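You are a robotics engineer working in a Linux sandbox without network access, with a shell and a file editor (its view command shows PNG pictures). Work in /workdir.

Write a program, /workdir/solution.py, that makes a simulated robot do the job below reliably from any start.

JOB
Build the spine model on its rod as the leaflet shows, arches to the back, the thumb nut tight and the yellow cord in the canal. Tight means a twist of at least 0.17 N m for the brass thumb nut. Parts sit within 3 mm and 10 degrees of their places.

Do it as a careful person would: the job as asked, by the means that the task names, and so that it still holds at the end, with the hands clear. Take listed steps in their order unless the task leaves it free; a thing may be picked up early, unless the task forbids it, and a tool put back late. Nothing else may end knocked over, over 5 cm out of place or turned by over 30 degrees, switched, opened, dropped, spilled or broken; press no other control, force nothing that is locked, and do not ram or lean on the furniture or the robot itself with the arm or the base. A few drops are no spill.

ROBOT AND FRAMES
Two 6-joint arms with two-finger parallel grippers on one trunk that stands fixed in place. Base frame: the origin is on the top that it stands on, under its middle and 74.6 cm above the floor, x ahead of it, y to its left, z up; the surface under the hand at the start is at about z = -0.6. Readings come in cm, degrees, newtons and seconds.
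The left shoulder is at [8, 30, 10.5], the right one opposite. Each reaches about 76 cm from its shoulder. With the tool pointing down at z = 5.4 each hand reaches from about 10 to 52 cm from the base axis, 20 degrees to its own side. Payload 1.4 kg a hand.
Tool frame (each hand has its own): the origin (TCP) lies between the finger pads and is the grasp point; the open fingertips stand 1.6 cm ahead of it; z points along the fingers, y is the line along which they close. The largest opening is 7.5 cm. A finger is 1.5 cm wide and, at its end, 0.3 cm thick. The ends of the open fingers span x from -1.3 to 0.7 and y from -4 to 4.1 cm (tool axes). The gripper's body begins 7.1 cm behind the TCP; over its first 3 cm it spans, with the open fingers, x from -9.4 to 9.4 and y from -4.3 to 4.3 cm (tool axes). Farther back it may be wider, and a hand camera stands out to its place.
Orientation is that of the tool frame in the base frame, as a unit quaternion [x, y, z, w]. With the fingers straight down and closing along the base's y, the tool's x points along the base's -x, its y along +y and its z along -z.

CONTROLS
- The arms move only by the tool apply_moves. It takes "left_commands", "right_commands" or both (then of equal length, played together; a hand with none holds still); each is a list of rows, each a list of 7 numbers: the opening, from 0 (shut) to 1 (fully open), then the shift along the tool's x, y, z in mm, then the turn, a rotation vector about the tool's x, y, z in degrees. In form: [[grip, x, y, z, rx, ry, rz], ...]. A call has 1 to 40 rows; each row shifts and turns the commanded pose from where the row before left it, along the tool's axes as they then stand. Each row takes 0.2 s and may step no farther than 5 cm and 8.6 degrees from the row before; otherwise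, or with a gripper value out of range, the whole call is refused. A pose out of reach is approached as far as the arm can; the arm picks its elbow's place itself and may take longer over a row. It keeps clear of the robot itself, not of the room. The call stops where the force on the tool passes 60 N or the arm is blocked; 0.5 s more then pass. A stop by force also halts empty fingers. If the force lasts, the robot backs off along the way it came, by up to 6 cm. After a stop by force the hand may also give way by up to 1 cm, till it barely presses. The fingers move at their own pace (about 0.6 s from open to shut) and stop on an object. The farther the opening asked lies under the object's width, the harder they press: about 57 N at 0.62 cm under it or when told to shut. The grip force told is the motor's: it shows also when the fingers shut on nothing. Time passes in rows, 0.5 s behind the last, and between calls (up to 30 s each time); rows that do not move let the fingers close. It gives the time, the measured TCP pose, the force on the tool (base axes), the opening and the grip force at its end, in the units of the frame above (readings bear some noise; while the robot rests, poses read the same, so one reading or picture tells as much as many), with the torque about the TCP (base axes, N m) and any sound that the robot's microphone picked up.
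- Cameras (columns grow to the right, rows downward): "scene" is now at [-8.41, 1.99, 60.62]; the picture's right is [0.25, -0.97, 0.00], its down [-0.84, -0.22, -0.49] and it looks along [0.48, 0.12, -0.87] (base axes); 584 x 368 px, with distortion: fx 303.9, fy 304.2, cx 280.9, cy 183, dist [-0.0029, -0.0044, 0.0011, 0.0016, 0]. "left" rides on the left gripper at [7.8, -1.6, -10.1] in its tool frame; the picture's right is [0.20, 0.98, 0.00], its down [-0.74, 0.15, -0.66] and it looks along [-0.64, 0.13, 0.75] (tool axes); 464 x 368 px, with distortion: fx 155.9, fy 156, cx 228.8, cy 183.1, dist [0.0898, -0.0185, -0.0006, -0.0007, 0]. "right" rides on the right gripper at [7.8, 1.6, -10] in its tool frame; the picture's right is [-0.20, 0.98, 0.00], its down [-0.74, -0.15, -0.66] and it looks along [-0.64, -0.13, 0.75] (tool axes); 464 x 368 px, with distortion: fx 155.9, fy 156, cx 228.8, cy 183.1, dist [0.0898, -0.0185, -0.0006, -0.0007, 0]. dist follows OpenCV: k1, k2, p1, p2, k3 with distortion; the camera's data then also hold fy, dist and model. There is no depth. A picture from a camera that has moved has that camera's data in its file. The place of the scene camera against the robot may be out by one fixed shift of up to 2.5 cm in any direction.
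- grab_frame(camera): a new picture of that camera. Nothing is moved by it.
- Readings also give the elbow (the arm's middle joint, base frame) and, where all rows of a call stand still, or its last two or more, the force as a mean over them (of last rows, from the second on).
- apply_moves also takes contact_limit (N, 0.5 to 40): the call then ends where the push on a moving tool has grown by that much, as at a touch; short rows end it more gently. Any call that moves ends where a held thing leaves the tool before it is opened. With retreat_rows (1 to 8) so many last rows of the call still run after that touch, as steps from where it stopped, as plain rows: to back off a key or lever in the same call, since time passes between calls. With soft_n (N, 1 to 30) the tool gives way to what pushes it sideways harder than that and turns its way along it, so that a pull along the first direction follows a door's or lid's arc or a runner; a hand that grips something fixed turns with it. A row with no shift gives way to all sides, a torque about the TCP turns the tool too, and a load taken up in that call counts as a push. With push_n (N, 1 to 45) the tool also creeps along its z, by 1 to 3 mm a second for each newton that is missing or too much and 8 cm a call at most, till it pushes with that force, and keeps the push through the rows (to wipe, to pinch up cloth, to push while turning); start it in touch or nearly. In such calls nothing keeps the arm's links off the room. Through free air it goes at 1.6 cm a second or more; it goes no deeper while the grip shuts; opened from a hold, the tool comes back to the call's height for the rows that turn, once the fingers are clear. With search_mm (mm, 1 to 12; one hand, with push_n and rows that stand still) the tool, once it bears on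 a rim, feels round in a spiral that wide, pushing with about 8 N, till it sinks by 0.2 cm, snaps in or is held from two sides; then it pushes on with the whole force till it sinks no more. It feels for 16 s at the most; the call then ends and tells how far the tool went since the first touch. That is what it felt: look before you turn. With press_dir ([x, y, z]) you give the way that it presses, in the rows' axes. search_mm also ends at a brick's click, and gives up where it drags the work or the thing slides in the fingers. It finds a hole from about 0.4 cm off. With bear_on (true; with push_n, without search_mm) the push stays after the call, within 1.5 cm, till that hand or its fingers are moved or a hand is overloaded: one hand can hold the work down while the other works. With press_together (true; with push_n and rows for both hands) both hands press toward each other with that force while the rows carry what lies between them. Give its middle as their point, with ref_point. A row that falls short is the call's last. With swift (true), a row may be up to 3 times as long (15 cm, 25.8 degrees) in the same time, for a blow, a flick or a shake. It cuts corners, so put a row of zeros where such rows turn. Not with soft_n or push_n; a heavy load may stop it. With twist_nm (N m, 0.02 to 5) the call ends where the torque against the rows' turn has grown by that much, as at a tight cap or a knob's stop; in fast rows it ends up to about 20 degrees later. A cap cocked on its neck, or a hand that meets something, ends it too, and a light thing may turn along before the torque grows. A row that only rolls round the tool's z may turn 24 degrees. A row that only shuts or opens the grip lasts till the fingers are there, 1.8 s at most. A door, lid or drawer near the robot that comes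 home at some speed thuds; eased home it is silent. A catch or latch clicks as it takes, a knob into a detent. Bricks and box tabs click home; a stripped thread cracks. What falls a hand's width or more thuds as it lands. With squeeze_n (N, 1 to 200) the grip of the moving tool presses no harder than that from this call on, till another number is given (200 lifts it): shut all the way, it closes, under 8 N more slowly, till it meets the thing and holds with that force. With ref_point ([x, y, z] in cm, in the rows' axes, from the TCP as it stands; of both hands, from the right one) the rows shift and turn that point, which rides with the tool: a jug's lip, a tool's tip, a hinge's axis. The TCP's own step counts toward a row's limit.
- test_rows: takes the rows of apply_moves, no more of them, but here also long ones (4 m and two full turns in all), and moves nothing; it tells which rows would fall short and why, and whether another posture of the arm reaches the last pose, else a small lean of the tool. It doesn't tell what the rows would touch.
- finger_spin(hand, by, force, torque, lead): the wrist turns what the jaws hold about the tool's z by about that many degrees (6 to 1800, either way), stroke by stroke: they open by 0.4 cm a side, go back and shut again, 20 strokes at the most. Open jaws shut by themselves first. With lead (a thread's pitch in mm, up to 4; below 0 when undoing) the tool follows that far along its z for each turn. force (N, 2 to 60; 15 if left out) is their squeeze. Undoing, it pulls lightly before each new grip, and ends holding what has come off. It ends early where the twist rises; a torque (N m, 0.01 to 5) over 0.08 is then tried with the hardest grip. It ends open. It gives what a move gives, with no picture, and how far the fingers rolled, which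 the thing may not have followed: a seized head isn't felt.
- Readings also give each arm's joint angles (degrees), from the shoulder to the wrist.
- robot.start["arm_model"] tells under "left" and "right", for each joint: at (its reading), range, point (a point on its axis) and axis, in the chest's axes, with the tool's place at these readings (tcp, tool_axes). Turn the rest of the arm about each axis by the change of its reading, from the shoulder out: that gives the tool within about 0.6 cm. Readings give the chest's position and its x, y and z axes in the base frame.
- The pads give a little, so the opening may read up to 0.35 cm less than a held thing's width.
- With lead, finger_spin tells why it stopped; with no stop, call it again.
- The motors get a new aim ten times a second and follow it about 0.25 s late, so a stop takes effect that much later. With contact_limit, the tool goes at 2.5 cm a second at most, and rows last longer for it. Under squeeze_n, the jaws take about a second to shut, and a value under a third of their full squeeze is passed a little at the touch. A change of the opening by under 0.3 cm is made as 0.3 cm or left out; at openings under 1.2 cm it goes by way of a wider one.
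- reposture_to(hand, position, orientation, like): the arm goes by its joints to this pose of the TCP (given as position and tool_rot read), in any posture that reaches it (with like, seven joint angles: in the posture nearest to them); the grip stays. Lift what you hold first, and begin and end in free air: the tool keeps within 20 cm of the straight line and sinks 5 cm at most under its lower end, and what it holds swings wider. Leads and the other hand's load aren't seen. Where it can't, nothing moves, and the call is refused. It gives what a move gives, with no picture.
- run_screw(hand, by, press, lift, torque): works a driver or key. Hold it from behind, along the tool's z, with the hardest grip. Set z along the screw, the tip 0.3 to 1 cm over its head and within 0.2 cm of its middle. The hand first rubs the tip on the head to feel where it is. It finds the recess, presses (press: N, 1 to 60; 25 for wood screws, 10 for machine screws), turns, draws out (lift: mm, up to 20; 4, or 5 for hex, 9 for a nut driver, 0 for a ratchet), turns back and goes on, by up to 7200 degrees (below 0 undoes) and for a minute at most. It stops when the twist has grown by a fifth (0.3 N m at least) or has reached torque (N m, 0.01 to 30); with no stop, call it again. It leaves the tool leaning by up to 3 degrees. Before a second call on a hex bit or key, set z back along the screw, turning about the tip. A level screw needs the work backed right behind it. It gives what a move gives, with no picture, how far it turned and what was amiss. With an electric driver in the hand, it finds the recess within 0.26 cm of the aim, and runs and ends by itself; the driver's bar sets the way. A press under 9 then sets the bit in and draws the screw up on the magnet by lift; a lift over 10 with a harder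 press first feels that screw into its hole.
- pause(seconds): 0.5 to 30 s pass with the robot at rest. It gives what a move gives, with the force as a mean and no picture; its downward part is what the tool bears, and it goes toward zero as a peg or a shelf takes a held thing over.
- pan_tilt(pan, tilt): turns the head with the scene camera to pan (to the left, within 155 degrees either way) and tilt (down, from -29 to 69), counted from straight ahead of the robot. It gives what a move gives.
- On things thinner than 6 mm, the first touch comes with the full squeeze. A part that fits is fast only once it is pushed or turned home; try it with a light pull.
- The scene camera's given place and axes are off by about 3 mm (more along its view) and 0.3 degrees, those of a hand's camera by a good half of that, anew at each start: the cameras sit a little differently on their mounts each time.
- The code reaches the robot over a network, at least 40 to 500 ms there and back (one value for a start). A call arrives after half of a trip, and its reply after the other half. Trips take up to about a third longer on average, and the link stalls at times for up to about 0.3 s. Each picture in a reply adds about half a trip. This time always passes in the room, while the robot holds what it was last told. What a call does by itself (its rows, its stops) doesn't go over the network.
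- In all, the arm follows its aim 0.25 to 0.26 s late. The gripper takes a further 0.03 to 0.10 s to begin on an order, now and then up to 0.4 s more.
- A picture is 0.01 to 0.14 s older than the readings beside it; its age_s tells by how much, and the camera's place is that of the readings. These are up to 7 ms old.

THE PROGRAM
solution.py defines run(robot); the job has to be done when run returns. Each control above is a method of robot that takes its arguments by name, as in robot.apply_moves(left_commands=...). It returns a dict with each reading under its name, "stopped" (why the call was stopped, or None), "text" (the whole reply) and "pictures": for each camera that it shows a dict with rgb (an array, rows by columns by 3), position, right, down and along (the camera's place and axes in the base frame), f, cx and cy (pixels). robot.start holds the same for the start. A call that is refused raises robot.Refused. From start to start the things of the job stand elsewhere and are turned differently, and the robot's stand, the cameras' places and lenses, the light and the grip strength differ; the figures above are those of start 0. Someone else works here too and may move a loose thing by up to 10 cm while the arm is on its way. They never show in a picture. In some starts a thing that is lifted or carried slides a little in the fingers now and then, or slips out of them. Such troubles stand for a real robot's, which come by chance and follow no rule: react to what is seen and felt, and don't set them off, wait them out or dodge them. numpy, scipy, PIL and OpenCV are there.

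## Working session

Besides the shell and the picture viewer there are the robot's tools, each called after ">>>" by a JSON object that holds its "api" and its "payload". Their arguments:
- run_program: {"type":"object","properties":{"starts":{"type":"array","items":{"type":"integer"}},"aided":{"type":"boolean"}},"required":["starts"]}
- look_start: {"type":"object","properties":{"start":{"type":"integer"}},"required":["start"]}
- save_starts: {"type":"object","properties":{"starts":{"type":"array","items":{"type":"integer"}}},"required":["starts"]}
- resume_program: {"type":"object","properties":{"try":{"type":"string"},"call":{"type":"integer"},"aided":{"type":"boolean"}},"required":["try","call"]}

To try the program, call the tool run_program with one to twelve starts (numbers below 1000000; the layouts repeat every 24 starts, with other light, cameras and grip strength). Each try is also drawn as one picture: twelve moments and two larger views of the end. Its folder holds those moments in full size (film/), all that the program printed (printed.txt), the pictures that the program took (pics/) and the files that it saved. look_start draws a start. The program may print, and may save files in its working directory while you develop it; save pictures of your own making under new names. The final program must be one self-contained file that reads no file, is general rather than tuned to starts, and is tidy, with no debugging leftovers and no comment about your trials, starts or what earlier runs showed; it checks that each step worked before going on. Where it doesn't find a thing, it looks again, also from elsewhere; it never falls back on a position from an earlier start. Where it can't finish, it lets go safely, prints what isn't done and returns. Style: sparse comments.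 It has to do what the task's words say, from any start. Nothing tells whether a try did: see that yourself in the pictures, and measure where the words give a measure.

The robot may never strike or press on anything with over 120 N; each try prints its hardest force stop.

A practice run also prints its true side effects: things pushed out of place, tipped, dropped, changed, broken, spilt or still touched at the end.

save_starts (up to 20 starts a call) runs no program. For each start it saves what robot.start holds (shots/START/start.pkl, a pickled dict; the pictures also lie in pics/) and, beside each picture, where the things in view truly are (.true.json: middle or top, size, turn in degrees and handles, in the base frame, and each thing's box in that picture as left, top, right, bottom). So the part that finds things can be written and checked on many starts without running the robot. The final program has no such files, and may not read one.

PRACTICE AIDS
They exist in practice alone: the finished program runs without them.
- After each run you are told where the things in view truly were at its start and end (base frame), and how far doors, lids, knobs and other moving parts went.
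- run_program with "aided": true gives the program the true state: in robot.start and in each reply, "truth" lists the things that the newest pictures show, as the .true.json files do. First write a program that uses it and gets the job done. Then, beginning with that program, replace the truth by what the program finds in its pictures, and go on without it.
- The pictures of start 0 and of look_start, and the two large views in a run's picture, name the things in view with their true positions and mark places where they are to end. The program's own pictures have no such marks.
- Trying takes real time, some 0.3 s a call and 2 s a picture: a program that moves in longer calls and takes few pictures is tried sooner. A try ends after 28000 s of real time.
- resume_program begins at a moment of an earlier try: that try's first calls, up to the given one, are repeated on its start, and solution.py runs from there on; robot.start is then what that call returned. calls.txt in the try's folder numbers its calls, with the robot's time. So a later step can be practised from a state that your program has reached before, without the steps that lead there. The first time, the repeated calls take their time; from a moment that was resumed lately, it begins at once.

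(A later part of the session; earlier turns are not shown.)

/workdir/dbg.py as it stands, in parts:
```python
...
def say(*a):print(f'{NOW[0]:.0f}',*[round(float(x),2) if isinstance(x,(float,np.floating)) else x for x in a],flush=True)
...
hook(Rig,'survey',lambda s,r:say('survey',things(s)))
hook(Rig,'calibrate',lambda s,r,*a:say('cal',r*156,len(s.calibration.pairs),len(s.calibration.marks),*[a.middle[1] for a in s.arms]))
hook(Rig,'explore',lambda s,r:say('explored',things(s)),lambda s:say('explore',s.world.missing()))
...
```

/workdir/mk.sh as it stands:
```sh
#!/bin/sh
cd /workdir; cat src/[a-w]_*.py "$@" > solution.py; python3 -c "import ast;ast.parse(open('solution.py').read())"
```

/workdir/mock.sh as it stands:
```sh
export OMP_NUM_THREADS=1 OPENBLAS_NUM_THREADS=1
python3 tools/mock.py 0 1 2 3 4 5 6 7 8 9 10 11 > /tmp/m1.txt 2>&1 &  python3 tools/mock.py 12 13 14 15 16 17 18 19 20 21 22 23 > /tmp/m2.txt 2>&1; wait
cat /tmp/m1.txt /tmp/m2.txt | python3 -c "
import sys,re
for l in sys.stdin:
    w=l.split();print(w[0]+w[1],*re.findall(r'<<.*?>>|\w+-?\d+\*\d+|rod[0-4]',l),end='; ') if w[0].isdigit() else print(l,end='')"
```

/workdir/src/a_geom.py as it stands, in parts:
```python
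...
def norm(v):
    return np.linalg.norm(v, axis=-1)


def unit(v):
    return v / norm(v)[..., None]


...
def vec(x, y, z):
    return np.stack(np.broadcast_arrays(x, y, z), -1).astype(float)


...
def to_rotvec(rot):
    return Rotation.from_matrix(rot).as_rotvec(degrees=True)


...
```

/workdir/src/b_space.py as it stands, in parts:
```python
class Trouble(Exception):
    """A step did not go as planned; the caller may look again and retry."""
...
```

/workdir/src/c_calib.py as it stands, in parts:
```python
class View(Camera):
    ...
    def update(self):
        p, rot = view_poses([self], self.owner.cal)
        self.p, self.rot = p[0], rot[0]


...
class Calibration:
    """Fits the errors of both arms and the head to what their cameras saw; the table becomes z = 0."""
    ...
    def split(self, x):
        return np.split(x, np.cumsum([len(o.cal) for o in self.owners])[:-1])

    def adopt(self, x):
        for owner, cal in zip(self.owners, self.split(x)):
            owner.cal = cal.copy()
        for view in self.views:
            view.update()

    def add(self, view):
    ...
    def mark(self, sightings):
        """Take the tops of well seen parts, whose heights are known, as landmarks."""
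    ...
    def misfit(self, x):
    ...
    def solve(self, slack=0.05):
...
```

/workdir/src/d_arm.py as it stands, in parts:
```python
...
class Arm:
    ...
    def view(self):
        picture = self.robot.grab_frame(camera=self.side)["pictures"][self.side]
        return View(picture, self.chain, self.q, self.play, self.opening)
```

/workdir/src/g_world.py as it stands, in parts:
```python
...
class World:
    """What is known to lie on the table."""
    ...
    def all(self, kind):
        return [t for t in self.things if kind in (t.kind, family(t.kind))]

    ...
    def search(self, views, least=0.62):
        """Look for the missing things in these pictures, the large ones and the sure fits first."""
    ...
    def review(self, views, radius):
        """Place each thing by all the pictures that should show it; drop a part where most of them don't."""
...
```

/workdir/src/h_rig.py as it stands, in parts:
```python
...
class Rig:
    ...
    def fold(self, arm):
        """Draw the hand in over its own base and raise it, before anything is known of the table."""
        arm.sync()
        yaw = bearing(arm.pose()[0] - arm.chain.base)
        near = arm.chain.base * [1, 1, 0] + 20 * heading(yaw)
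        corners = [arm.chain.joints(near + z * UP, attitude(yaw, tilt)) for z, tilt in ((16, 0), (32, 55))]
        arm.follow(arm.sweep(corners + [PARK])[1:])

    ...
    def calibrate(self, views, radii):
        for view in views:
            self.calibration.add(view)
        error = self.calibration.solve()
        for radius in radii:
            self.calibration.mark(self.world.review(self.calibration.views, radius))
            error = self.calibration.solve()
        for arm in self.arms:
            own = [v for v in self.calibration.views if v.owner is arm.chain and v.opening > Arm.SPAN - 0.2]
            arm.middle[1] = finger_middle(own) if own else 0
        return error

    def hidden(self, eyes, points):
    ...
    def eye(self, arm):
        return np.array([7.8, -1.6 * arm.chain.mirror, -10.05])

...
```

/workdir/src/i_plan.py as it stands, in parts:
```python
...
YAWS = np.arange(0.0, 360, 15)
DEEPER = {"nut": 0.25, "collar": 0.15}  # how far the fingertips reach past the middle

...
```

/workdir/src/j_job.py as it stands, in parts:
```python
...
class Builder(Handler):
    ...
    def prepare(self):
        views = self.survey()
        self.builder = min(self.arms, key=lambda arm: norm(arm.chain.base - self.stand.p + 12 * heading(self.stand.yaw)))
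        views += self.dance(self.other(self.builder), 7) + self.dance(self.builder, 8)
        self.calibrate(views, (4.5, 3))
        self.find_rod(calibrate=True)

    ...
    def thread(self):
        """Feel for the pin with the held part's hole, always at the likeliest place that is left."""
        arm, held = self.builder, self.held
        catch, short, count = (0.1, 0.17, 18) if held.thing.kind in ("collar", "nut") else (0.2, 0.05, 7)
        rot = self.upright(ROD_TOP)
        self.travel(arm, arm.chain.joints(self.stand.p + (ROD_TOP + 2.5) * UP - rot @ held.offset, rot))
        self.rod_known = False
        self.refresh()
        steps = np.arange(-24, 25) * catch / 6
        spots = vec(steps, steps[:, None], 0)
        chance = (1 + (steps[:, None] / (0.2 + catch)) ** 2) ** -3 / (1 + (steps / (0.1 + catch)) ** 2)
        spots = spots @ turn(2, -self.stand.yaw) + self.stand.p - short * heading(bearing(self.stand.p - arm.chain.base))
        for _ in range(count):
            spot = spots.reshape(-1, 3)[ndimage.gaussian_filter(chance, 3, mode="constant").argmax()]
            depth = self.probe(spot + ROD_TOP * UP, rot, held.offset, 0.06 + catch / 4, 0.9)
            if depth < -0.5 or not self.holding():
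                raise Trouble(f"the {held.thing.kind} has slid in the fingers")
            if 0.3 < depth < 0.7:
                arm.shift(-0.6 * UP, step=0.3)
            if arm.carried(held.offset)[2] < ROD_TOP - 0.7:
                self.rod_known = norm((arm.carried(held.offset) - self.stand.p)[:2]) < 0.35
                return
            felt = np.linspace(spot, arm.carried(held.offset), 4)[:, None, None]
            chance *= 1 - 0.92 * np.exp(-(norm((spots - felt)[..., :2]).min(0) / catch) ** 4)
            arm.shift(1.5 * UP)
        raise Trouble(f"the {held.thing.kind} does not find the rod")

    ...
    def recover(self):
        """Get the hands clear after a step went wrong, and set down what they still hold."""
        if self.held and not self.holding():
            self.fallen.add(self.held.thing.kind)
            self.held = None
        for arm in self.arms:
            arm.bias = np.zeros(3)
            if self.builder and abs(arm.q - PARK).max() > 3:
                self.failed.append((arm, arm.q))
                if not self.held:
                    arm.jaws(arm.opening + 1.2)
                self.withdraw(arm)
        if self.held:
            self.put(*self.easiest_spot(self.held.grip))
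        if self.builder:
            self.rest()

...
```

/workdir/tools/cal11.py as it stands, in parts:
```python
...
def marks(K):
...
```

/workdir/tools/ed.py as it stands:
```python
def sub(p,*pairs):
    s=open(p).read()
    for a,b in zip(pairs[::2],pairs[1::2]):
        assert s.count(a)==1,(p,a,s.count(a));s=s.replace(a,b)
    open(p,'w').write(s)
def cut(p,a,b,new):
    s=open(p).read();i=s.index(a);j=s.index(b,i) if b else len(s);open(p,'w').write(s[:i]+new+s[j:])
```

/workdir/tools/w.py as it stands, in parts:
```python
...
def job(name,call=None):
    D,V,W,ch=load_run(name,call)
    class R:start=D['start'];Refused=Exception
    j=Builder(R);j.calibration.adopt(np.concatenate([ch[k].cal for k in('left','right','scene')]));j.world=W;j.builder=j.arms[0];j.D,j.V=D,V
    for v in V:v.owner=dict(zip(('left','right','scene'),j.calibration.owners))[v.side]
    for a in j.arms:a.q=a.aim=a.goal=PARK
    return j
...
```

```bash
cd /workdir; cat src/c_calib.py; sed -n '/^class Head/,$p' src/a_geom.py; grep -h -E "^[0-9]+ cal" runs/06[0-7]_*/printed.txt | paste - - | awk '{print $3"/"$4"/"$5"-"$10"/"$12}' | tr '\n' ' '
```

```text
class View(Camera):
    """A picture whose pose follows the calibration of the arm or head that took it."""

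    def __init__(self, picture, owner, q=None, play=0.0, opening=0.0):
        super().__init__(picture)
        self.owner, self.q, self.play, self.opening = owner, q, play, opening
        self.told = self.p, self.rot
        self.robot, self.masks = ([], []), {}
        if q is not None:
            p, rot = owner.nominal(q)
            self.told = rot.T @ (self.p - p), rot.T @ self.rot
        self.update()

    def update(self):
        p, rot = view_poses([self], self.owner.cal)
        self.p, self.rot = p[0], rot[0]


class Head:
    """The scene camera's own error: a turn and a shift."""

    SPREAD = np.array([.3, .3, .3, 1.5, 1.5, 1.5, .2, .2, .4])

    def __init__(self):
        self.cal = np.zeros(len(self.SPREAD))


def view_poses(views, cal):
    told_p, told_rot = (np.array([v.told[k] for v in views]) for k in (0, 1))
    if views[0].q is None:
        return told_p + cal[3:6] + told_rot @ cal[6:9], told_rot @ from_rotvec(cal[:3])
    p, rot = views[0].owner.pose(np.array([v.q for v in views]), np.array([v.play for v in views]), cal)
    return p + apply(rot, told_p + cal[19:22]), rot @ told_rot @ from_rotvec(cal[16:19])


def gripper_free(view):
    mask = np.ones(view.rgb.shape[:2], np.uint8)
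    if view.q is not None:
        p, rot = view.owner.pose(view.q, view.play)
        finger = np.array([(0.5, 0, 1.8), (-0.4, 0, 1.8), (0.5, 0.6, 1.8), (-1.2, 0, -6.5), (-0.8, 3.0, -4.2),
                           (-1.2, 3.0, -6.5), (-8, 0, -6.5)]) + [0, view.opening / 2 - 0.15, 0]
        body = np.array(list(itertools.product((-9.4, -1.2), (-5.9, 5.9), (-5.6, -13))))
        for points in (finger, finger * [1, -1, 1], body):
            fill(mask, view.project(p + points @ rot.T), 0)
    return mask


def features(view):
    sift = cv2.SIFT_create(800, contrastThreshold=0.02, enable_precise_upscale=True)
    spots, codes = sift.detectAndCompute(cv2.cvtColor(view.rgb, cv2.COLOR_RGB2GRAY), gripper_free(view))
    if codes is None:
        return UP[None], np.zeros((1, 128))
    return view.rays([s.pt for s in spots]), np.sqrt(codes / codes.sum(1, keepdims=True))


def matches(first, second):
    likeness = first[1] @ second[1].T
    rows, best = np.arange(len(likeness)), likeness.argmax(1)
    top, mutual = likeness[rows, best], likeness.argmax(0)[best] == rows
    likeness[rows, best] = 0
    good = mutual & (1 - top < 0.55 * (1 - likeness.max(1)))
    return first[0][good], second[0][best[good]]


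class Calibration:
    """Fits the errors of both arms and the head to what their cameras saw; the table becomes z = 0."""

    def __init__(self, owners):
        self.owners, self.views, self.found = owners, [], []
        self.pairs = np.zeros((0, 8))
        self.marks = np.zeros((0, 7))
        self.mean = np.concatenate([np.eye(len(o.cal))[5] * 0.6 for o in owners])
        self.spread = np.concatenate([o.SPREAD for o in owners])
        self.adopt(self.mean)

    def split(self, x):
        return np.split(x, np.cumsum([len(o.cal) for o in self.owners])[:-1])

    def adopt(self, x):
        for owner, cal in zip(self.owners, self.split(x)):
            owner.cal = cal.copy()
        for view in self.views:
            view.update()

    def add(self, view):
        new = features(view)
        for i, (other, old) in enumerate(zip(self.views, self.found)):
            if view.rot[:, 2] @ other.rot[:, 2] < 0.4 or norm(view.p - other.p) < 1:
                continue
            a, b = matches(old, new)
            if len(a) < 16:
                continue
            fit = cv2.findEssentialMat(a[:, :2] / a[:, 2:], b[:, :2] / b[:, 2:], np.eye(3), cv2.RANSAC, 0.99, 0.005)[1]
            keep = np.flatnonzero(fit)
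            if len(keep) >= 14:
                keep = keep[::len(keep) // 50 + 1]
                ends = np.tile([i, len(self.views)], (len(keep), 1))
                self.pairs = np.vstack([self.pairs, np.c_[ends, a[keep], b[keep]]])
        self.views.append(view)
        self.found.append(new)

    def mark(self, sightings):
        """Take the tops of well seen parts, whose heights are known, as landmarks."""
        rows = []
        for name, seen in enumerate(sightings):
            for view, thing in seen:
                ray = thing.p + thing.shape.height * UP - view.p
                if thing.score > 0.65 and thing.kind in (*TIPS, "disc", "collar", "nut"):
                    rows.append([self.views.index(view), name, thing.shape.height, norm(ray), *unit(ray @ view.rot)])
        self.marks = np.reshape(rows, (-1, 7))

    def misfit(self, x):
        p, rot = np.zeros((len(self.views), 3)), np.zeros((len(self.views), 3, 3))
        for owner, cal in zip(self.owners, self.split(x)):
            own = [i for i, v in enumerate(self.views) if v.owner is owner]
            if own:
                p[own], rot[own] = view_poses([self.views[i] for i in own], cal)
        i, j = self.pairs[:, :2].T.astype(int)
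        a, b = apply(rot[i], self.pairs[:, 2:5]), apply(rot[j], self.pairs[:, 5:8])
        across_a, across_b = np.cross(p[j] - p[i], a), np.cross(p[j] - p[i], b)
        pairs = np.sum(across_a * b, -1) / np.hypot(norm(across_a), norm(across_b))
        i, name = self.marks[:, :2].T.astype(int)
        rays, distance = apply(rot[i], self.marks[:, 4:]), self.marks[:, 3]
        square = (np.eye(3) - rays[:, None] * rays[..., None]) / distance[:, None, None] ** 2
        eye = p[i] - self.marks[:, 2:3] * UP
        same = (name[:, None] == name).astype(float)
        place = np.linalg.solve(np.tensordot(same, square[:, :2, :2], 1), (same @ apply(square, eye))[:, :2, None])
        marks = apply(square, vec(*place[..., 0].T, 0) - eye) * distance[:, None]
        return pairs, marks

    def solve(self, slack=0.05):
        x = np.concatenate([o.cal for o in self.owners])
        for width in np.r_[np.geomspace(slack, 0.003, 9), 0.003, 0.003]:
            pairs, marks = self.misfit(x)
            error = np.append(pairs, marks)
            slope = np.array([np.append(*self.misfit(x + step)) - error for step in np.eye(len(x)) * 1e-3]) / 1e-3
            weight = np.r_[np.minimum(1, 60 * len(self.views) / (len(pairs) + 1)) / (1 + (pairs / width) ** 2),
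                           np.repeat(2 / (1 + (norm(marks) / width / 2) ** 2), 3)] / 0.004 ** 2
            x = x - np.linalg.solve((slope * weight) @ slope.T + np.diag(self.spread ** -2.0),
                                    (slope * weight) @ error + (x - self.mean) / self.spread ** 2)
        self.adopt(x)
        return np.median(np.append(abs(pairs), norm(marks)))
0.13/298/41-0.13/53 0.13/1812/98-0.13/105 0.12/332/44-0.12/54 0.12/242/57-0.13/69 0.12/421/46-0.11/58 0.11/352/56-0.11/72 0.12/179/44-0.13/52 0.14/220/45-0.15/59 0.12/374/37-0.13/54 0.13/368/56-0.14/64 0.12/234/73-0.13/85 0.09/266/61-0.13/76 0.12/296/49-0.14/63 0.11/230/52-0.12/62 0.12/268/48-0.12/59 0.12/267/55-0.14/64 0.09/290/75-0.13/90 0.11/160/49-0.13/61 0.08/237/61-0.12/75 0.1/323/45-0.12/56 0.12/216/58-0.15/73 0.11/128/31-0.13/36 0.11/397/37-0.12/49 0.14/452/58-0.14/66 0.09/358/44-0.11/61 0.12/237/56-0.13/69 0.12/261/50-0.13/71 0.11/224/46-0.15/60 0.1/227/62-0.13/75 0.13/410/36-0.14/47 0.1/235/55-0.14/69 0.1/313/63-0.12/76 0.11/232/55-0.13/67 0.11/234/49-0.12/62 0.11/213/50-0.15/60 0.08/217/62-0.12/78 0.13/409/36-0.14/45 0.11/247/54-0.13/68 0.11/224/57-0.13/75 0.09/447/61-0.11/81 0.16/392/53-0.17/65 0.13/427/87-0.14/103 0.1/325/51-0.11/66 0.1/420/54-0.11/74 0.11/294/75-0.16/88 0.12/195/48-0.16/61 0.11/270/48-0.13/57 0.12/201/47-0.13/53 0.11/272/50-0.14/60 0.14/723/56-0.14/75 0.13/223/50-0.15/53 0.17/252/15-0.17/21 0.1/244/80-0.14/90 0.13/295/47-0.15/65 0.11/338/76-0.15/89 0.1/223/58-0.15/74 0.2/440/20-0.28/19 0.12/404/55-0.14/67 0.13/832/51-0.17/77 
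```

```bash
cd /workdir && sed -n '/^class Chain/,/def joints/p' src/a_geom.py; cat > tools/recal.py <<'E'
import sys;sys.path.insert(0,'tools')
from w import *
def fresh(name):
    j=job(name);good=np.concatenate([o.cal for o in j.calibration.owners]);j.calibration.adopt(j.calibration.mean)
    V=[v for v,p in zip(j.V,j.D['pics']) if abs(p['cal']).sum()<.61]
    for v in j.V:v.update()
    return j,V,good
def dev(j,V,x,ref):
    C=j.calibration;C.adopt(ref);A=[(v.p,v.rot) for v in V];C.adopt(x)
    return [(v.side[0],round(float(norm(v.p-p)),1),round(float(norm(to_rotvec(v.rot@r.T))),1)) for v,(p,r) in zip(V,A)]
if __name__=='__main__':
  for bad,ok in(('067_start302','061_start302'),('067_start253','060_start253')):
    ref=fresh(ok)[2];j,V,got=fresh(bad);C=j.calibration
    for v in V:C.add(v)
    print(bad,len(V),'mean',dev(j,V,C.mean,ref)[::3]);C.adopt(C.mean)
    C.solve();x=np.concatenate([o.cal for o in C.owners]);print('pairs only',dev(j,V,x,ref)[::3]);print('got',dev(j,V,got,ref)[::3])
    er,eg=abs(C.misfit(ref)[0])*156,abs(C.misfit(x)[0])*156
    for k in np.unique(C.pairs[:,:2],axis=0):
        m=(C.pairs[:,:2]==k).all(1);a,b=k.astype(int);print(f'{V[a].side[0]}{a}-{V[b].side[0]}{b}:{m.sum()} {np.median(er[m]):.1f}/{np.median(eg[m]):.1f}',end='  ')
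    print()
E
python3 tools/recal.py
```

```text
class Chain:
    """Kinematics of one arm, as read from the motors and as calibrated by its camera."""

    # base turn, base shift, joint offsets, sag, play of the first joint, camera turn, camera shift
    SPREAD = np.array([1, 1.5, 1, 1, .7, .7, 1, 1, 2.5, 2, 2, .1, .15, .3, .5, .1,
                       .2, .2, .2, .15, .15, .15])

    def __init__(self, start, side):
        model = start["arm_model"][side]
        points = np.array(model["point"])[JOINTS] + start["chest position"]
        axes = np.array(model["axis"])[JOINTS]
        at = np.array(model["at"])[JOINTS]
        self.low, self.high = np.array(model["range"])[JOINTS].T
        self.mirror = -np.sign(axes[0, 2])
        self.base = vec(*points[0, :2], points[1, 2])
        fore = points[3] - points[2]
        self.crank = at[1] + at[2] - np.degrees(np.arccos(unit(fore)[2]))
        self.links = norm(np.array([points[1] - self.base, points[2] - points[1], fore,
                                    np.cross(points[4] - points[3], axes[4])]))
        self.hand = np.zeros(3)
        wrist, rot = self.nominal(at)
        self.hand = rot.T @ (np.add(model["tcp"], start["chest position"]) - wrist)
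        self.cal = np.zeros(len(self.SPREAD))

    def skeleton(self, q):
        """Shoulder, elbow and both wrist points, and the tool's axes."""
        yaw = -self.mirror * q[..., 0]
        pitch = np.cumsum(q[..., 1:4], -1) - [0, self.crank, 0]
        out = heading(yaw)[..., None, :]
        a = np.radians(np.concatenate([np.full_like(q[..., :1], 90), pitch], -1))[..., None]
        points = self.base + np.cumsum(self.links[:, None] * (np.sin(a) * out + np.cos(a) * UP), -2)
        rot = (turn(2, yaw) @ turn(1, pitch[..., 2]) @ turn(0, self.mirror * (90 - q[..., 4]))
               @ turn(2, -self.mirror * q[..., 5]))
        return points, rot

    def nominal(self, q):
        points, rot = self.skeleton(q)
        return points[..., 3, :] + apply(rot, self.hand), rot

    def nominal_joints(self, p, rot):
        wrist = p - apply(rot, self.hand) - self.base
        yaw = bearing(wrist)
        local = turn(2, -yaw) @ rot
        pitch = np.degrees(np.arctan2(local[..., 0, 2], local[..., 2, 2])) % 360
        local = turn(1, -pitch) @ local
        swing = np.degrees(np.arctan2(-local[..., 1, 2], local[..., 2, 2]))
        roll = np.degrees(np.arctan2(-local[..., 0, 1], local[..., 0, 0]))
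        offset, upper, fore, drop = self.links
        r = norm(wrist[..., :2]) - offset - drop * np.sin(np.radians(pitch))
        z = wrist[..., 2] - drop * np.cos(np.radians(pitch))
        bend = np.arccos(np.clip((r * r + z * z - upper ** 2 - fore ** 2) / (2 * upper * fore), -1, 1))
        q2 = np.degrees(np.arctan2(r, z) - np.arctan2(fore * np.sin(bend), upper + fore * np.cos(bend)))
        q3 = np.degrees(bend) + self.crank
        m = self.mirror
        return np.stack([-m * yaw, q2, q3, pitch - q2 - q3, 90 - m * swing, -m * roll], -1)

    def joint_error(self, q, cal):
        points, rot = self.skeleton(q)
        yaw = -self.mirror * q[..., 0]
        reach = np.sum((points - self.base) * heading(yaw)[..., None, :], -1)
        levers = np.diff(reach, axis=-1) * [0.33, 0.22, 0.13]
        levers[..., 2] += 0.9 * np.sum(rot[..., 2] * heading(yaw), -1)
        error = np.zeros(q.shape)
        error[..., 1:] = cal[6:11]
        error[..., 1:4] += cal[11:14] * (np.cumsum(levers[..., ::-1], -1)[..., ::-1] - [6, 5, 0])
        error[..., 4] += cal[14] * self.mirror * np.sum(rot[..., 2] * heading(yaw + 90), -1)
        return error

    def pose(self, q, play=0.0, cal=None):
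        cal = self.cal if cal is None else cal
        true = q + self.joint_error(q, cal)
        true[..., 0] += cal[15] * play
        p, rot = self.nominal(true)
        lean = from_rotvec(cal[:3])
        return apply(lean, p - self.base) + self.base + cal[3:6], lean @ rot

    def joints(self, p, rot):
067_start302 18 mean [('s', 1.1, 0.3), ('l', 0.6, 3.4), ('l', 0.8, 3.5), ('l', 0.8, 3.3), ('r', 1.2, 2.6), ('r', 1.1, 4.0)]
pairs only [('s', 3.1, 0.3), ('l', 3.2, 2.1), ('l', 4.6, 2.2), ('l', 3.2, 1.8), ('r', 0.7, 13.3), ('r', 4.0, 12.2)]
got [('s', 0.5, 0.3), ('l', 0.9, 3.4), ('l', 1.1, 3.5), ('l', 1.4, 3.3), ('r', 1.5, 2.6), ('r', 1.2, 4.0)]
s0-s1:38 0.1/0.1  s0-s2:41 0.1/0.1  s0-l6:20 0.1/0.2  s0-l7:16 0.1/0.1  s1-s2:50 0.1/0.1  s1-l6:24 0.1/0.2  s1-r15:15 0.1/0.7  s2-l6:22 0.1/0.2  s2-l7:17 0.2/0.2  l3-l6:18 0.1/0.1  l6-l7:21 0.1/0.3  l6-r15:25 14.6/1.4  l7-r14:49 0.2/0.8  l7-r15:20 0.2/2.2  l8-l9:35 0.2/0.1  r12-r13:29 0.1/0.2  
067_start253 18 mean [('s', 1.7, 0.1), ('r', 0.3, 2.3), ('r', 0.5, 2.6), ('r', 0.4, 2.2), ('l', 1.4, 2.9), ('l', 1.1, 2.8)]
pairs only [('s', 7.0, 0.4), ('r', 2.4, 1.8), ('r', 1.7, 3.0), ('r', 1.9, 2.6), ('l', 3.6, 3.3), ('l', 3.1, 2.7)]
got [('s', 1.2, 0.1), ('r', 0.5, 2.3), ('r', 0.6, 2.6), ('r', 0.2, 2.2), ('l', 1.1, 2.9), ('l', 0.9, 2.8)]
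s0-s1:20 0.1/0.2  s0-s2:39 0.1/0.1  s0-l14:14 0.3/1.8  s1-s2:38 0.1/0.1  r3-l17:29 0.2/0.3  r8-l10:14 0.4/0.6  r9-l11:20 0.4/0.4  l10-l11:14 0.3/0.2  l10-l16:23 0.2/0.3  l14-l15:18 0.3/0.4  l15-l16:23 0.1/0.2  
```

```bash
cd /workdir && nproc && cat > tools/calbench.py <<'E'
import sys;sys.path.insert(0,'tools')
from recal import *
from multiprocessing import Pool
REF={'067_start302':'061_start302','067_start253':'060_start253'}
def prep(name):
    try:
        j,V,ref=fresh(name);C=j.calibration
        if name in REF:ref=fresh(REF[name])[2]
        else:
            P=j.D['pics'];ref=np.concatenate([[p['cal'] for p in P if p['side']==s][-1] for s in('left','right','scene')]) if not abs(ref).sum() else ref
        for v in V:C.add(v)
        if min(abs(c).sum() for c in C.split(ref))<.61:
            j.world=World(V[:3]);j.world.search(V[:3]);j.calibrate([],(4.5,3));ref=np.concatenate([o.cal for o in C.owners])
        for v in V:v.rgb=v.rgb[:1,:1];v.masks={}
        C.found=[];return name,C,ref
    except Exception as e:print(name,repr(e))
if __name__=='__main__':
    N=[d[5:-6] for d in sorted(glob.glob('runs/06[0-7]_*/D.pkl')+glob.glob('runs/05[4-8]_*/D.pkl'))]
    with Pool(2) as p:R=[r for r in p.map(prep,N,1) if r]
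    pickle.dump(R,open('v/calbench.pkl','wb'));print(len(R))
E
time OMP_NUM_THREADS=1 OPENBLAS_NUM_THREADS=1 python3 tools/calbench.py
```

```text
2
78
real	4m41.309s
user	8m41.751s
sys	0m7.279s
```

```bash
cd /workdir && cat > tools/cb2.py <<'E'
import sys;sys.path.insert(0,'tools')
from recal import *
from multiprocessing import Pool
import __main__,w
R=ld('v/calbench.pkl')
G=vec(np.arange(10,56,9),np.arange(-50,51,10)[:,None],0).reshape(-1,3)
def metric(C,x,ref):
    C.adopt(ref);A=[(v.p,v.rot) for v in C.views];C.adopt(x);D=[]
    for v,(p,r) in zip(C.views,A):
        ray=unit(G-p);loc=ray@r;n=loc@v.rot.T;D.append((v.p-n*v.p[2]/n[:,2:]-G,(ray[:,2]<-.5)&(loc[:,2]>.7)))
    return np.percentile(np.concatenate([norm(d-D[2][0])[m] for d,m in D[3:]]),80)
def solve(C,x,widths,power,cap=1e9,drop=None):
    grp=np.unique(C.pairs[:,:2],axis=0,return_inverse=True,return_counts=True);g=np.minimum(1,cap/grp[2][grp[1].ravel()])
    for width in widths:
        e=C.misfit(x)[0];J=np.array([C.misfit(x+s)[0]-e for s in np.eye(len(x))*1e-3])/1e-3
        wt=g*np.minimum(1,60*len(C.views)/(len(e)+1))/(1+(e/width)**2)**(drop or 1)/.004**2*(.003/width)**power
        x=x-np.linalg.solve((J*wt)@J.T+np.diag(C.spread**-2.),(J*wt)@e+(x-C.mean)/C.spread**2)
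    return x
W=np.r_[np.geomspace(.05,.003,9),.003,.003]
VAR={'mean':lambda C:C.mean,'old':lambda C:solve(C,C.mean,W,0),'p1':lambda C:solve(C,C.mean,W,1),'p2':lambda C:solve(C,C.mean,W,2),'p2gm':lambda C:solve(C,C.mean,W*1.5,2,drop=2)}
def one(i):
    name,C,ref=R[i];e=abs(C.misfit(ref)[0])*156;bad=[]
    for k in np.unique(C.pairs[:,:2],axis=0):
        m=(C.pairs[:,:2]==k).all(1)
        if np.median(e[m])>1.5:bad.append((int(m.sum()),round(float(np.median(e[m])))))
    return name,[metric(C,f(C),ref) for f in VAR.values()],bad,len(np.unique(C.pairs[:,:2],axis=0))
if __name__=='__main__':
    with Pool(2) as p:O=p.map(one,range(len(R)),1)
    M=np.array([o[1] for o in O]);print(list(VAR));print(np.percentile(M,[50,80,90,100],axis=0))
    for o in O:
        if max(o[1][1:])>2.5 or o[2]:print(o[0],np.array(o[1]),o[2],o[3])
E
time OMP_NUM_THREADS=1 OPENBLAS_NUM_THREADS=1 python3 tools/cb2.py
```

```text
['mean', 'old', 'p1', 'p2', 'p2gm']
[[ 3.27  2.1   1.65  1.4   1.66]
 [ 4.26  3.61  3.15  2.67  3.25]
 [ 4.69  4.34  3.75  3.63  3.59]
 [ 5.35 10.92  5.03  5.03  5.1 ]]
054_start200 [2.33 5.25 1.33 1.33 1.3 ] [(16, 13)] 10
054_start202 [3.61 3.99 4.1  1.24 1.82] [] 10
056_start215 [3.19 1.83 1.83 1.82 1.79] [(15, 18)] 10
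058_start209 [3.81 4.05 4.05 4.06 3.21] [] 5
058_start215 [3.12 2.16 2.13 2.12 2.  ] [(17, 2)] 11
058_start219 [2.77 3.49 3.49 3.49 3.49] [] 7
058_start223 [5.1  2.55 1.48 1.48 1.46] [] 11
060_start230 [2.65 2.66 2.65 2.   2.05] [] 12
060_start234 [3.87 1.86 1.82 0.91 1.02] [(14, 45)] 13
060_start250 [3.25 0.8  0.8  0.81 1.37] [(14, 2)] 13
060_start252 [4.27 3.87 3.87 3.87 3.86] [] 5
060_start253 [3.51 9.65 1.94 1.33 1.14] [] 10
061_start268 [4.66 3.29 1.87 1.87 4.05] [] 8
061_start282 [3.26 3.66 1.83 1.83 3.26] [] 11
061_start291 [2.84 3.48 3.48 3.52 3.47] [] 6
061_start292 [5.35 5.03 5.03 5.03 5.1 ] [] 7
061_start300 [3.19 8.35 3.47 3.46 3.32] [] 5
061_start302 [2.99 1.9  0.7  0.64 0.59] [(21, 13)] 15
061_start326 [2.81 3.07 1.61 0.97 1.35] [(15, 16)] 14
062_start268 [4.68 2.78 2.21 1.11 2.78] [(14, 41)] 10
062_start291 [2.88 3.52 3.49 3.5  3.36] [] 8
062_start292 [5.32 5.03 5.03 5.03 5.1 ] [] 7
062_start302 [3.12 1.58 1.53 0.84 1.01] [(21, 13)] 16
062_start316 [4.69 3.9  3.9  3.9  3.85] [] 8
063_start244 [4.17 2.64 2.62 2.63 2.94] [] 8
063_start268 [4.57 2.94 1.38 1.38 1.3 ] [] 9
063_start291 [2.8  3.62 3.5  3.47 3.32] [] 7
063_start292 [5.3  5.03 5.03 5.03 5.08] [] 7
063_start302 [3.1  1.02 1.02 1.03 1.03] [(17, 15)] 15
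063_start316 [4.64 3.93 3.97 3.97 4.16] [] 8
063_start4 [4.61 3.04 2.52 2.5  3.24] [] 7
064_start290 [4.28 2.67 2.67 2.2  1.9 ] [] 16
064_start309 [3.22 2.7  2.7  2.69 2.74] [] 11
066_start291 [2.83 3.44 3.45 3.45 3.41] [] 7
066_start315 [2.99 3.61 3.6  3.6  3.53] [] 9
066_start342 [3.31 3.7  3.7  3.7  3.72] [] 8
067_start253 [ 3.49 10.92  1.19  1.1   1.14] [] 11
067_start263 [2.84 1.94 1.95 1.95 1.9 ] [(18, 5)] 9
067_start282 [3.28 2.85 1.38 1.37 1.34] [(15, 11), (14, 46)] 12
067_start298 [3.26 1.6  1.52 1.52 1.57] [(14, 6)] 9
067_start302 [3.   5.74 1.31 1.29 0.66] [(25, 15)] 16
067_start341 [2.71 2.64 2.64 2.64 2.51] [(15, 5)] 28
real	0m55.472s
user	1m49.118s
sys	0m0.109s
```

```bash
cd /workdir; cat > tools/cb3.py <<'E'
import sys;sys.path.insert(0,'tools')
from cb2 import *
RAD=eval(sys.argv[1]);REFS={n:r for n,_,r in R}
def full(name):
    t0=time.time();j,V,_=fresh(name);C=j.calibration;ref=REFS[name];j.world=World(V[:3]);j.world.search(V[:3]);j.calibrate(V,());o=[]
    cur=lambda:np.concatenate([o.cal for o in C.owners])
    o.append('%.1f'%metric(C,cur(),ref))
    for r in RAD:
        C.mark(j.world.review(C.views,r));C.solve();e=norm(C.misfit(cur())[1]);m=C.marks[e<.01];own=np.array([C.owners.index(C.views[int(i)].owner) for i in m[:,0]])
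        sh=[len(set(m[own==k,1])&set(m[own==2,1])) for k in(0,1)]
        o.append('%.2f(%d/%d %s n%d)'%(metric(C,cur(),ref),len(m),len(e),sh,len(j.world.things)))
    print(name,*o,'chi %.0f'%(((cur()-C.mean)/C.spread)**2).sum(),'%.0fs'%(time.time()-t0),flush=True)
if __name__=='__main__':
    with Pool(2) as p:p.map(full,[n.replace('_','_start') for n in sys.argv[2:]],1)
E
export OMP_NUM_THREADS=1 OPENBLAS_NUM_THREADS=1; python3 tools/cb3.py 4.5,3 067_302 067_253
python3 - <<'E'
import sys; sys.path.insert(0,'tools')
from ed import sub
sub('src/c_calib.py','''            weight = np.r_[np.minimum(1, 60 * len(self.views) / (len(pairs) + 1)) / (1 + (pairs / width) ** 2),
                           np.repeat(2 / (1 + (norm(marks) / width / 2) ** 2), 3)] / 0.004 ** 2
''','''            weight = np.r_[np.minimum(1, 60 * len(self.views) / (len(pairs) + 1)) / (1 + (pairs / width) ** 2),
                           np.repeat(2 / (1 + (norm(marks) / width / 2) ** 2), 3)] / (1.33 * width) ** 2
''','def solve(self, slack=0.05):','def solve(self):','np.geomspace(slack, 0.003, 9)','np.geomspace(0.05, 0.003, 9)')
E
time python3 tools/cb3.py 5.5,4,2.5 067_302 067_253 061_292 058_209 063_316 060_252 061_300 066_342 061_291 054_200
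```

```text
067_start253 10.9 10.15(15/15 [0, 0] n9) 10.29(15/15 [0, 0] n9) chi 44 38s
067_start302 5.7 4.66(19/19 [1, 0] n11) 4.39(20/20 [3, 0] n10) chi 185 39s
067_start302 1.3 0.81(36/36 [5, 3] n15) 0.63(33/33 [4, 3] n15) 0.75(35/36 [5, 3] n15) chi 19 47s
067_start253 1.1 0.16(47/47 [5, 6] n15) 0.14(49/49 [5, 6] n15) 0.14(49/49 [5, 6] n15) chi 14 48s
061_start292 5.0 0.21(57/57 [9, 7] n15) 0.09(61/61 [9, 7] n15) 0.09(63/63 [9, 7] n15) chi 28 45s
058_start209 4.1 0.18(60/60 [5, 9] n18) 0.17(62/62 [6, 8] n18) 0.17(62/62 [7, 10] n18) chi 19 47s
063_start316 4.0 0.27(48/48 [7, 5] n15) 0.01(54/54 [6, 4] n15) 0.04(57/57 [7, 4] n15) chi 33 36s
060_start252 3.9 0.12(44/44 [8, 5] n15) 0.10(44/44 [7, 6] n14) 0.11(44/44 [7, 6] n14) chi 19 35s
061_start300 3.5 0.72(35/35 [4, 4] n14) 0.72(34/34 [4, 4] n13) 0.71(33/33 [4, 4] n12) chi 15 40s
066_start342 3.7 0.23(48/48 [6, 5] n16) 0.09(50/50 [7, 5] n15) 0.07(47/47 [7, 5] n13) chi 16 39s
061_start291 3.5 0.09(50/50 [5, 5] n14) 0.08(49/49 [6, 6] n14) 0.08(50/50 [6, 6] n13) chi 20 42s
054_start200 1.3 0.10(53/53 [7, 4] n17) 0.08(58/58 [7, 5] n17) 0.07(57/57 [7, 5] n17) chi 13 41s
real	3m30.850s
user	6m30.329s
sys	0m24.417s
```

```bash
cd /workdir && python3 - <<'E'
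import sys; sys.path.insert(0,'tools')
from ed import sub
sub('src/c_calib.py','''    def misfit(self, x):
''','''    def shared(self, owner):
        """How many landmarks both this camera and another have seen."""
        own = np.array([view.owner is owner for view in self.views])[self.marks[:, 0].astype(int)]
        return len(set(self.marks[own, 1]) & set(self.marks[~own, 1]))

    def misfit(self, x):
''')
sub('src/h_rig.py','''        for arm in self.arms:
            self.fold(arm)
        views = [''','''        for arm in self.arms:
            (self.park if self.world else self.fold)(arm)
        self.calibration = Calibration(self.calibration.owners)
        views = [''',
'''        error = self.calibration.solve()
        for radius''','''        self.calibration.solve()
        for radius''',
'''            error = self.calibration.solve()
        for arm in self.arms:
''','''            self.calibration.solve()
        for arm in self.arms:
            if self.calibration.shared(arm.chain) < 3:
                raise Trouble(f"the {arm.side} hand's camera does not agree with the others")
''','''if own else 0
        return error
''','''if own else 0
''')
sub('src/c_calib.py','''        self.adopt(x)
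        return np.median(np.append(abs(pairs), norm(marks)))
''','''        self.adopt(x)
''')
sub('src/j_job.py','self.calibrate(views, (4.5, 3))','self.calibrate(views, (5.5, 3))','(0.1, 0.17, 18)','(0.1, 0.12, 20)','np.arange(-24, 25) * catch / 6','np.arange(-25, 26) * catch / 6')
sub('src/i_plan.py','"collar": 0.15}','"collar": 0.2}')
sub('dbg.py',"say('cal',r*156,","say('cal',[s.calibration.shared(a.chain) for a in s.arms],")
sub('tools/cb3.py','j.calibrate(V,());o=[]','[C.add(v) for v in V];C.solve();o=[]','sh=[len(set(m[own==k,1])&set(m[own==2,1])) for k in(0,1)]','sh=[C.shared(k) for k in C.owners]')
E
export OMP_NUM_THREADS=1 OPENBLAS_NUM_THREADS=1
sed -i 's|/ (1.33 \* width) \*\* 2|/ 0.004 ** 2|' src/c_calib.py; python3 tools/cb3.py 5.5,3 067_302 067_253; sed -i 's|/ 0.004 \*\* 2|/ (1.33 * width) ** 2|' src/c_calib.py; grep -c "1.33 \* width" src/c_calib.py
time python3 tools/cb3.py 5.5,3 067_302 061_300 060_252 067_341 066_341 060_253 060_230 060_234 067_282 061_268 061_326 058_219 056_215 058_223
```

```text
067_start302 5.7 4.52(19/21 [2, 1, 1] n12) 6.62(20/20 [3, 0, 3] n11) chi 163 41s
067_start253 10.9 0.29(47/47 [3, 7, 8] n17) 0.14(37/37 [4, 4, 7] n10) chi 14 44s
1
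061_start300 3.5 0.72(35/35 [5, 5, 7] n14) 0.72(34/34 [5, 5, 7] n13) chi 15 36s
067_start302 1.3 0.81(36/36 [6, 4, 5] n15) 0.63(33/33 [6, 5, 4] n15) chi 18 43s
060_start252 3.9 0.12(44/44 [8, 5, 9] n15) 0.10(44/44 [7, 6, 8] n14) chi 20 33s
067_start341 2.6 0.22(34/34 [4, 3, 3] n5) 0.16(46/46 [5, 3, 5] n5) chi 19 42s
066_start341 2.4 0.29(33/33 [4, 3, 3] n5) 0.19(46/46 [5, 3, 5] n5) chi 18 42s
060_start253 1.3 0.17(49/49 [5, 6, 9] n16) 0.18(50/50 [5, 6, 9] n15) chi 13 45s
060_start230 2.0 0.60(43/43 [5, 7, 8] n16) 0.56(44/44 [5, 7, 8] n16) chi 19 43s
060_start234 0.9 0.33(45/45 [6, 3, 6] n16) 0.20(50/50 [7, 5, 8] n16) chi 18 44s
067_start282 1.4 0.13(53/53 [7, 6, 10] n15) 0.12(54/54 [7, 8, 11] n15) chi 15 45s
061_start268 1.9 0.11(62/62 [10, 8, 8] n15) 0.10(65/65 [9, 8, 10] n15) chi 31 38s
061_start326 1.0 0.17(40/40 [6, 5, 5] n17) 0.17(42/42 [6, 5, 5] n17) chi 13 43s
058_start219 3.5 0.09(56/56 [6, 6, 8] n17) 0.11(51/51 [7, 7, 8] n16) chi 28 34s
056_start215 1.8 0.13(50/57 [9, 8, 7] n17) 0.13(63/63 [10, 9, 8] n17) chi 12 34s
058_start223 1.5 0.40(41/41 [5, 3, 6] n15) 0.31(42/42 [6, 3, 6] n15) chi 18 42s
real	4m47.695s
user	8m38.496s
sys	0m37.983s
```

```bash
cd /workdir && sed -i 's/self.calibration.shared(arm.chain) < 3/self.calibration.shared(arm.chain) < 2/' src/h_rig.py && ./mk.sh && ./mock.sh | sed "s/<<the cord's yellow knob does not show above the canal>>//g"; cp solution.py sol_v5.py; python3 -m pyflakes solution.py 2>&1 | head
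```

```text
0l ; 1r ; 2r coR-20*2 ; 3l diR51*2 ; 4l <<tow blue 300.0 48 [57. 69.] [46. 66.]>> ; 5l puL0*2 ; 6l diL36*1 ; 7r diR48*2 coR36*2 ; 8l diR0*1 blL12*2 ; 9l ; 10l diL-38*3 ; 11r ; 12l rod4 diL-30*3 rod4 coR44*4 ; 13l diR44*2 ; 14r diR-20*1 nuR48*2 ; 15r ; 16l diL25*2 ; 17l ; 18r ; 19l diR0*2 ; 20r puL0*2 ; 21l ; 22l grL-20*2 diL51*2 ; 23l diR44*2 ; 
python3.13: No module named pyflakes
```

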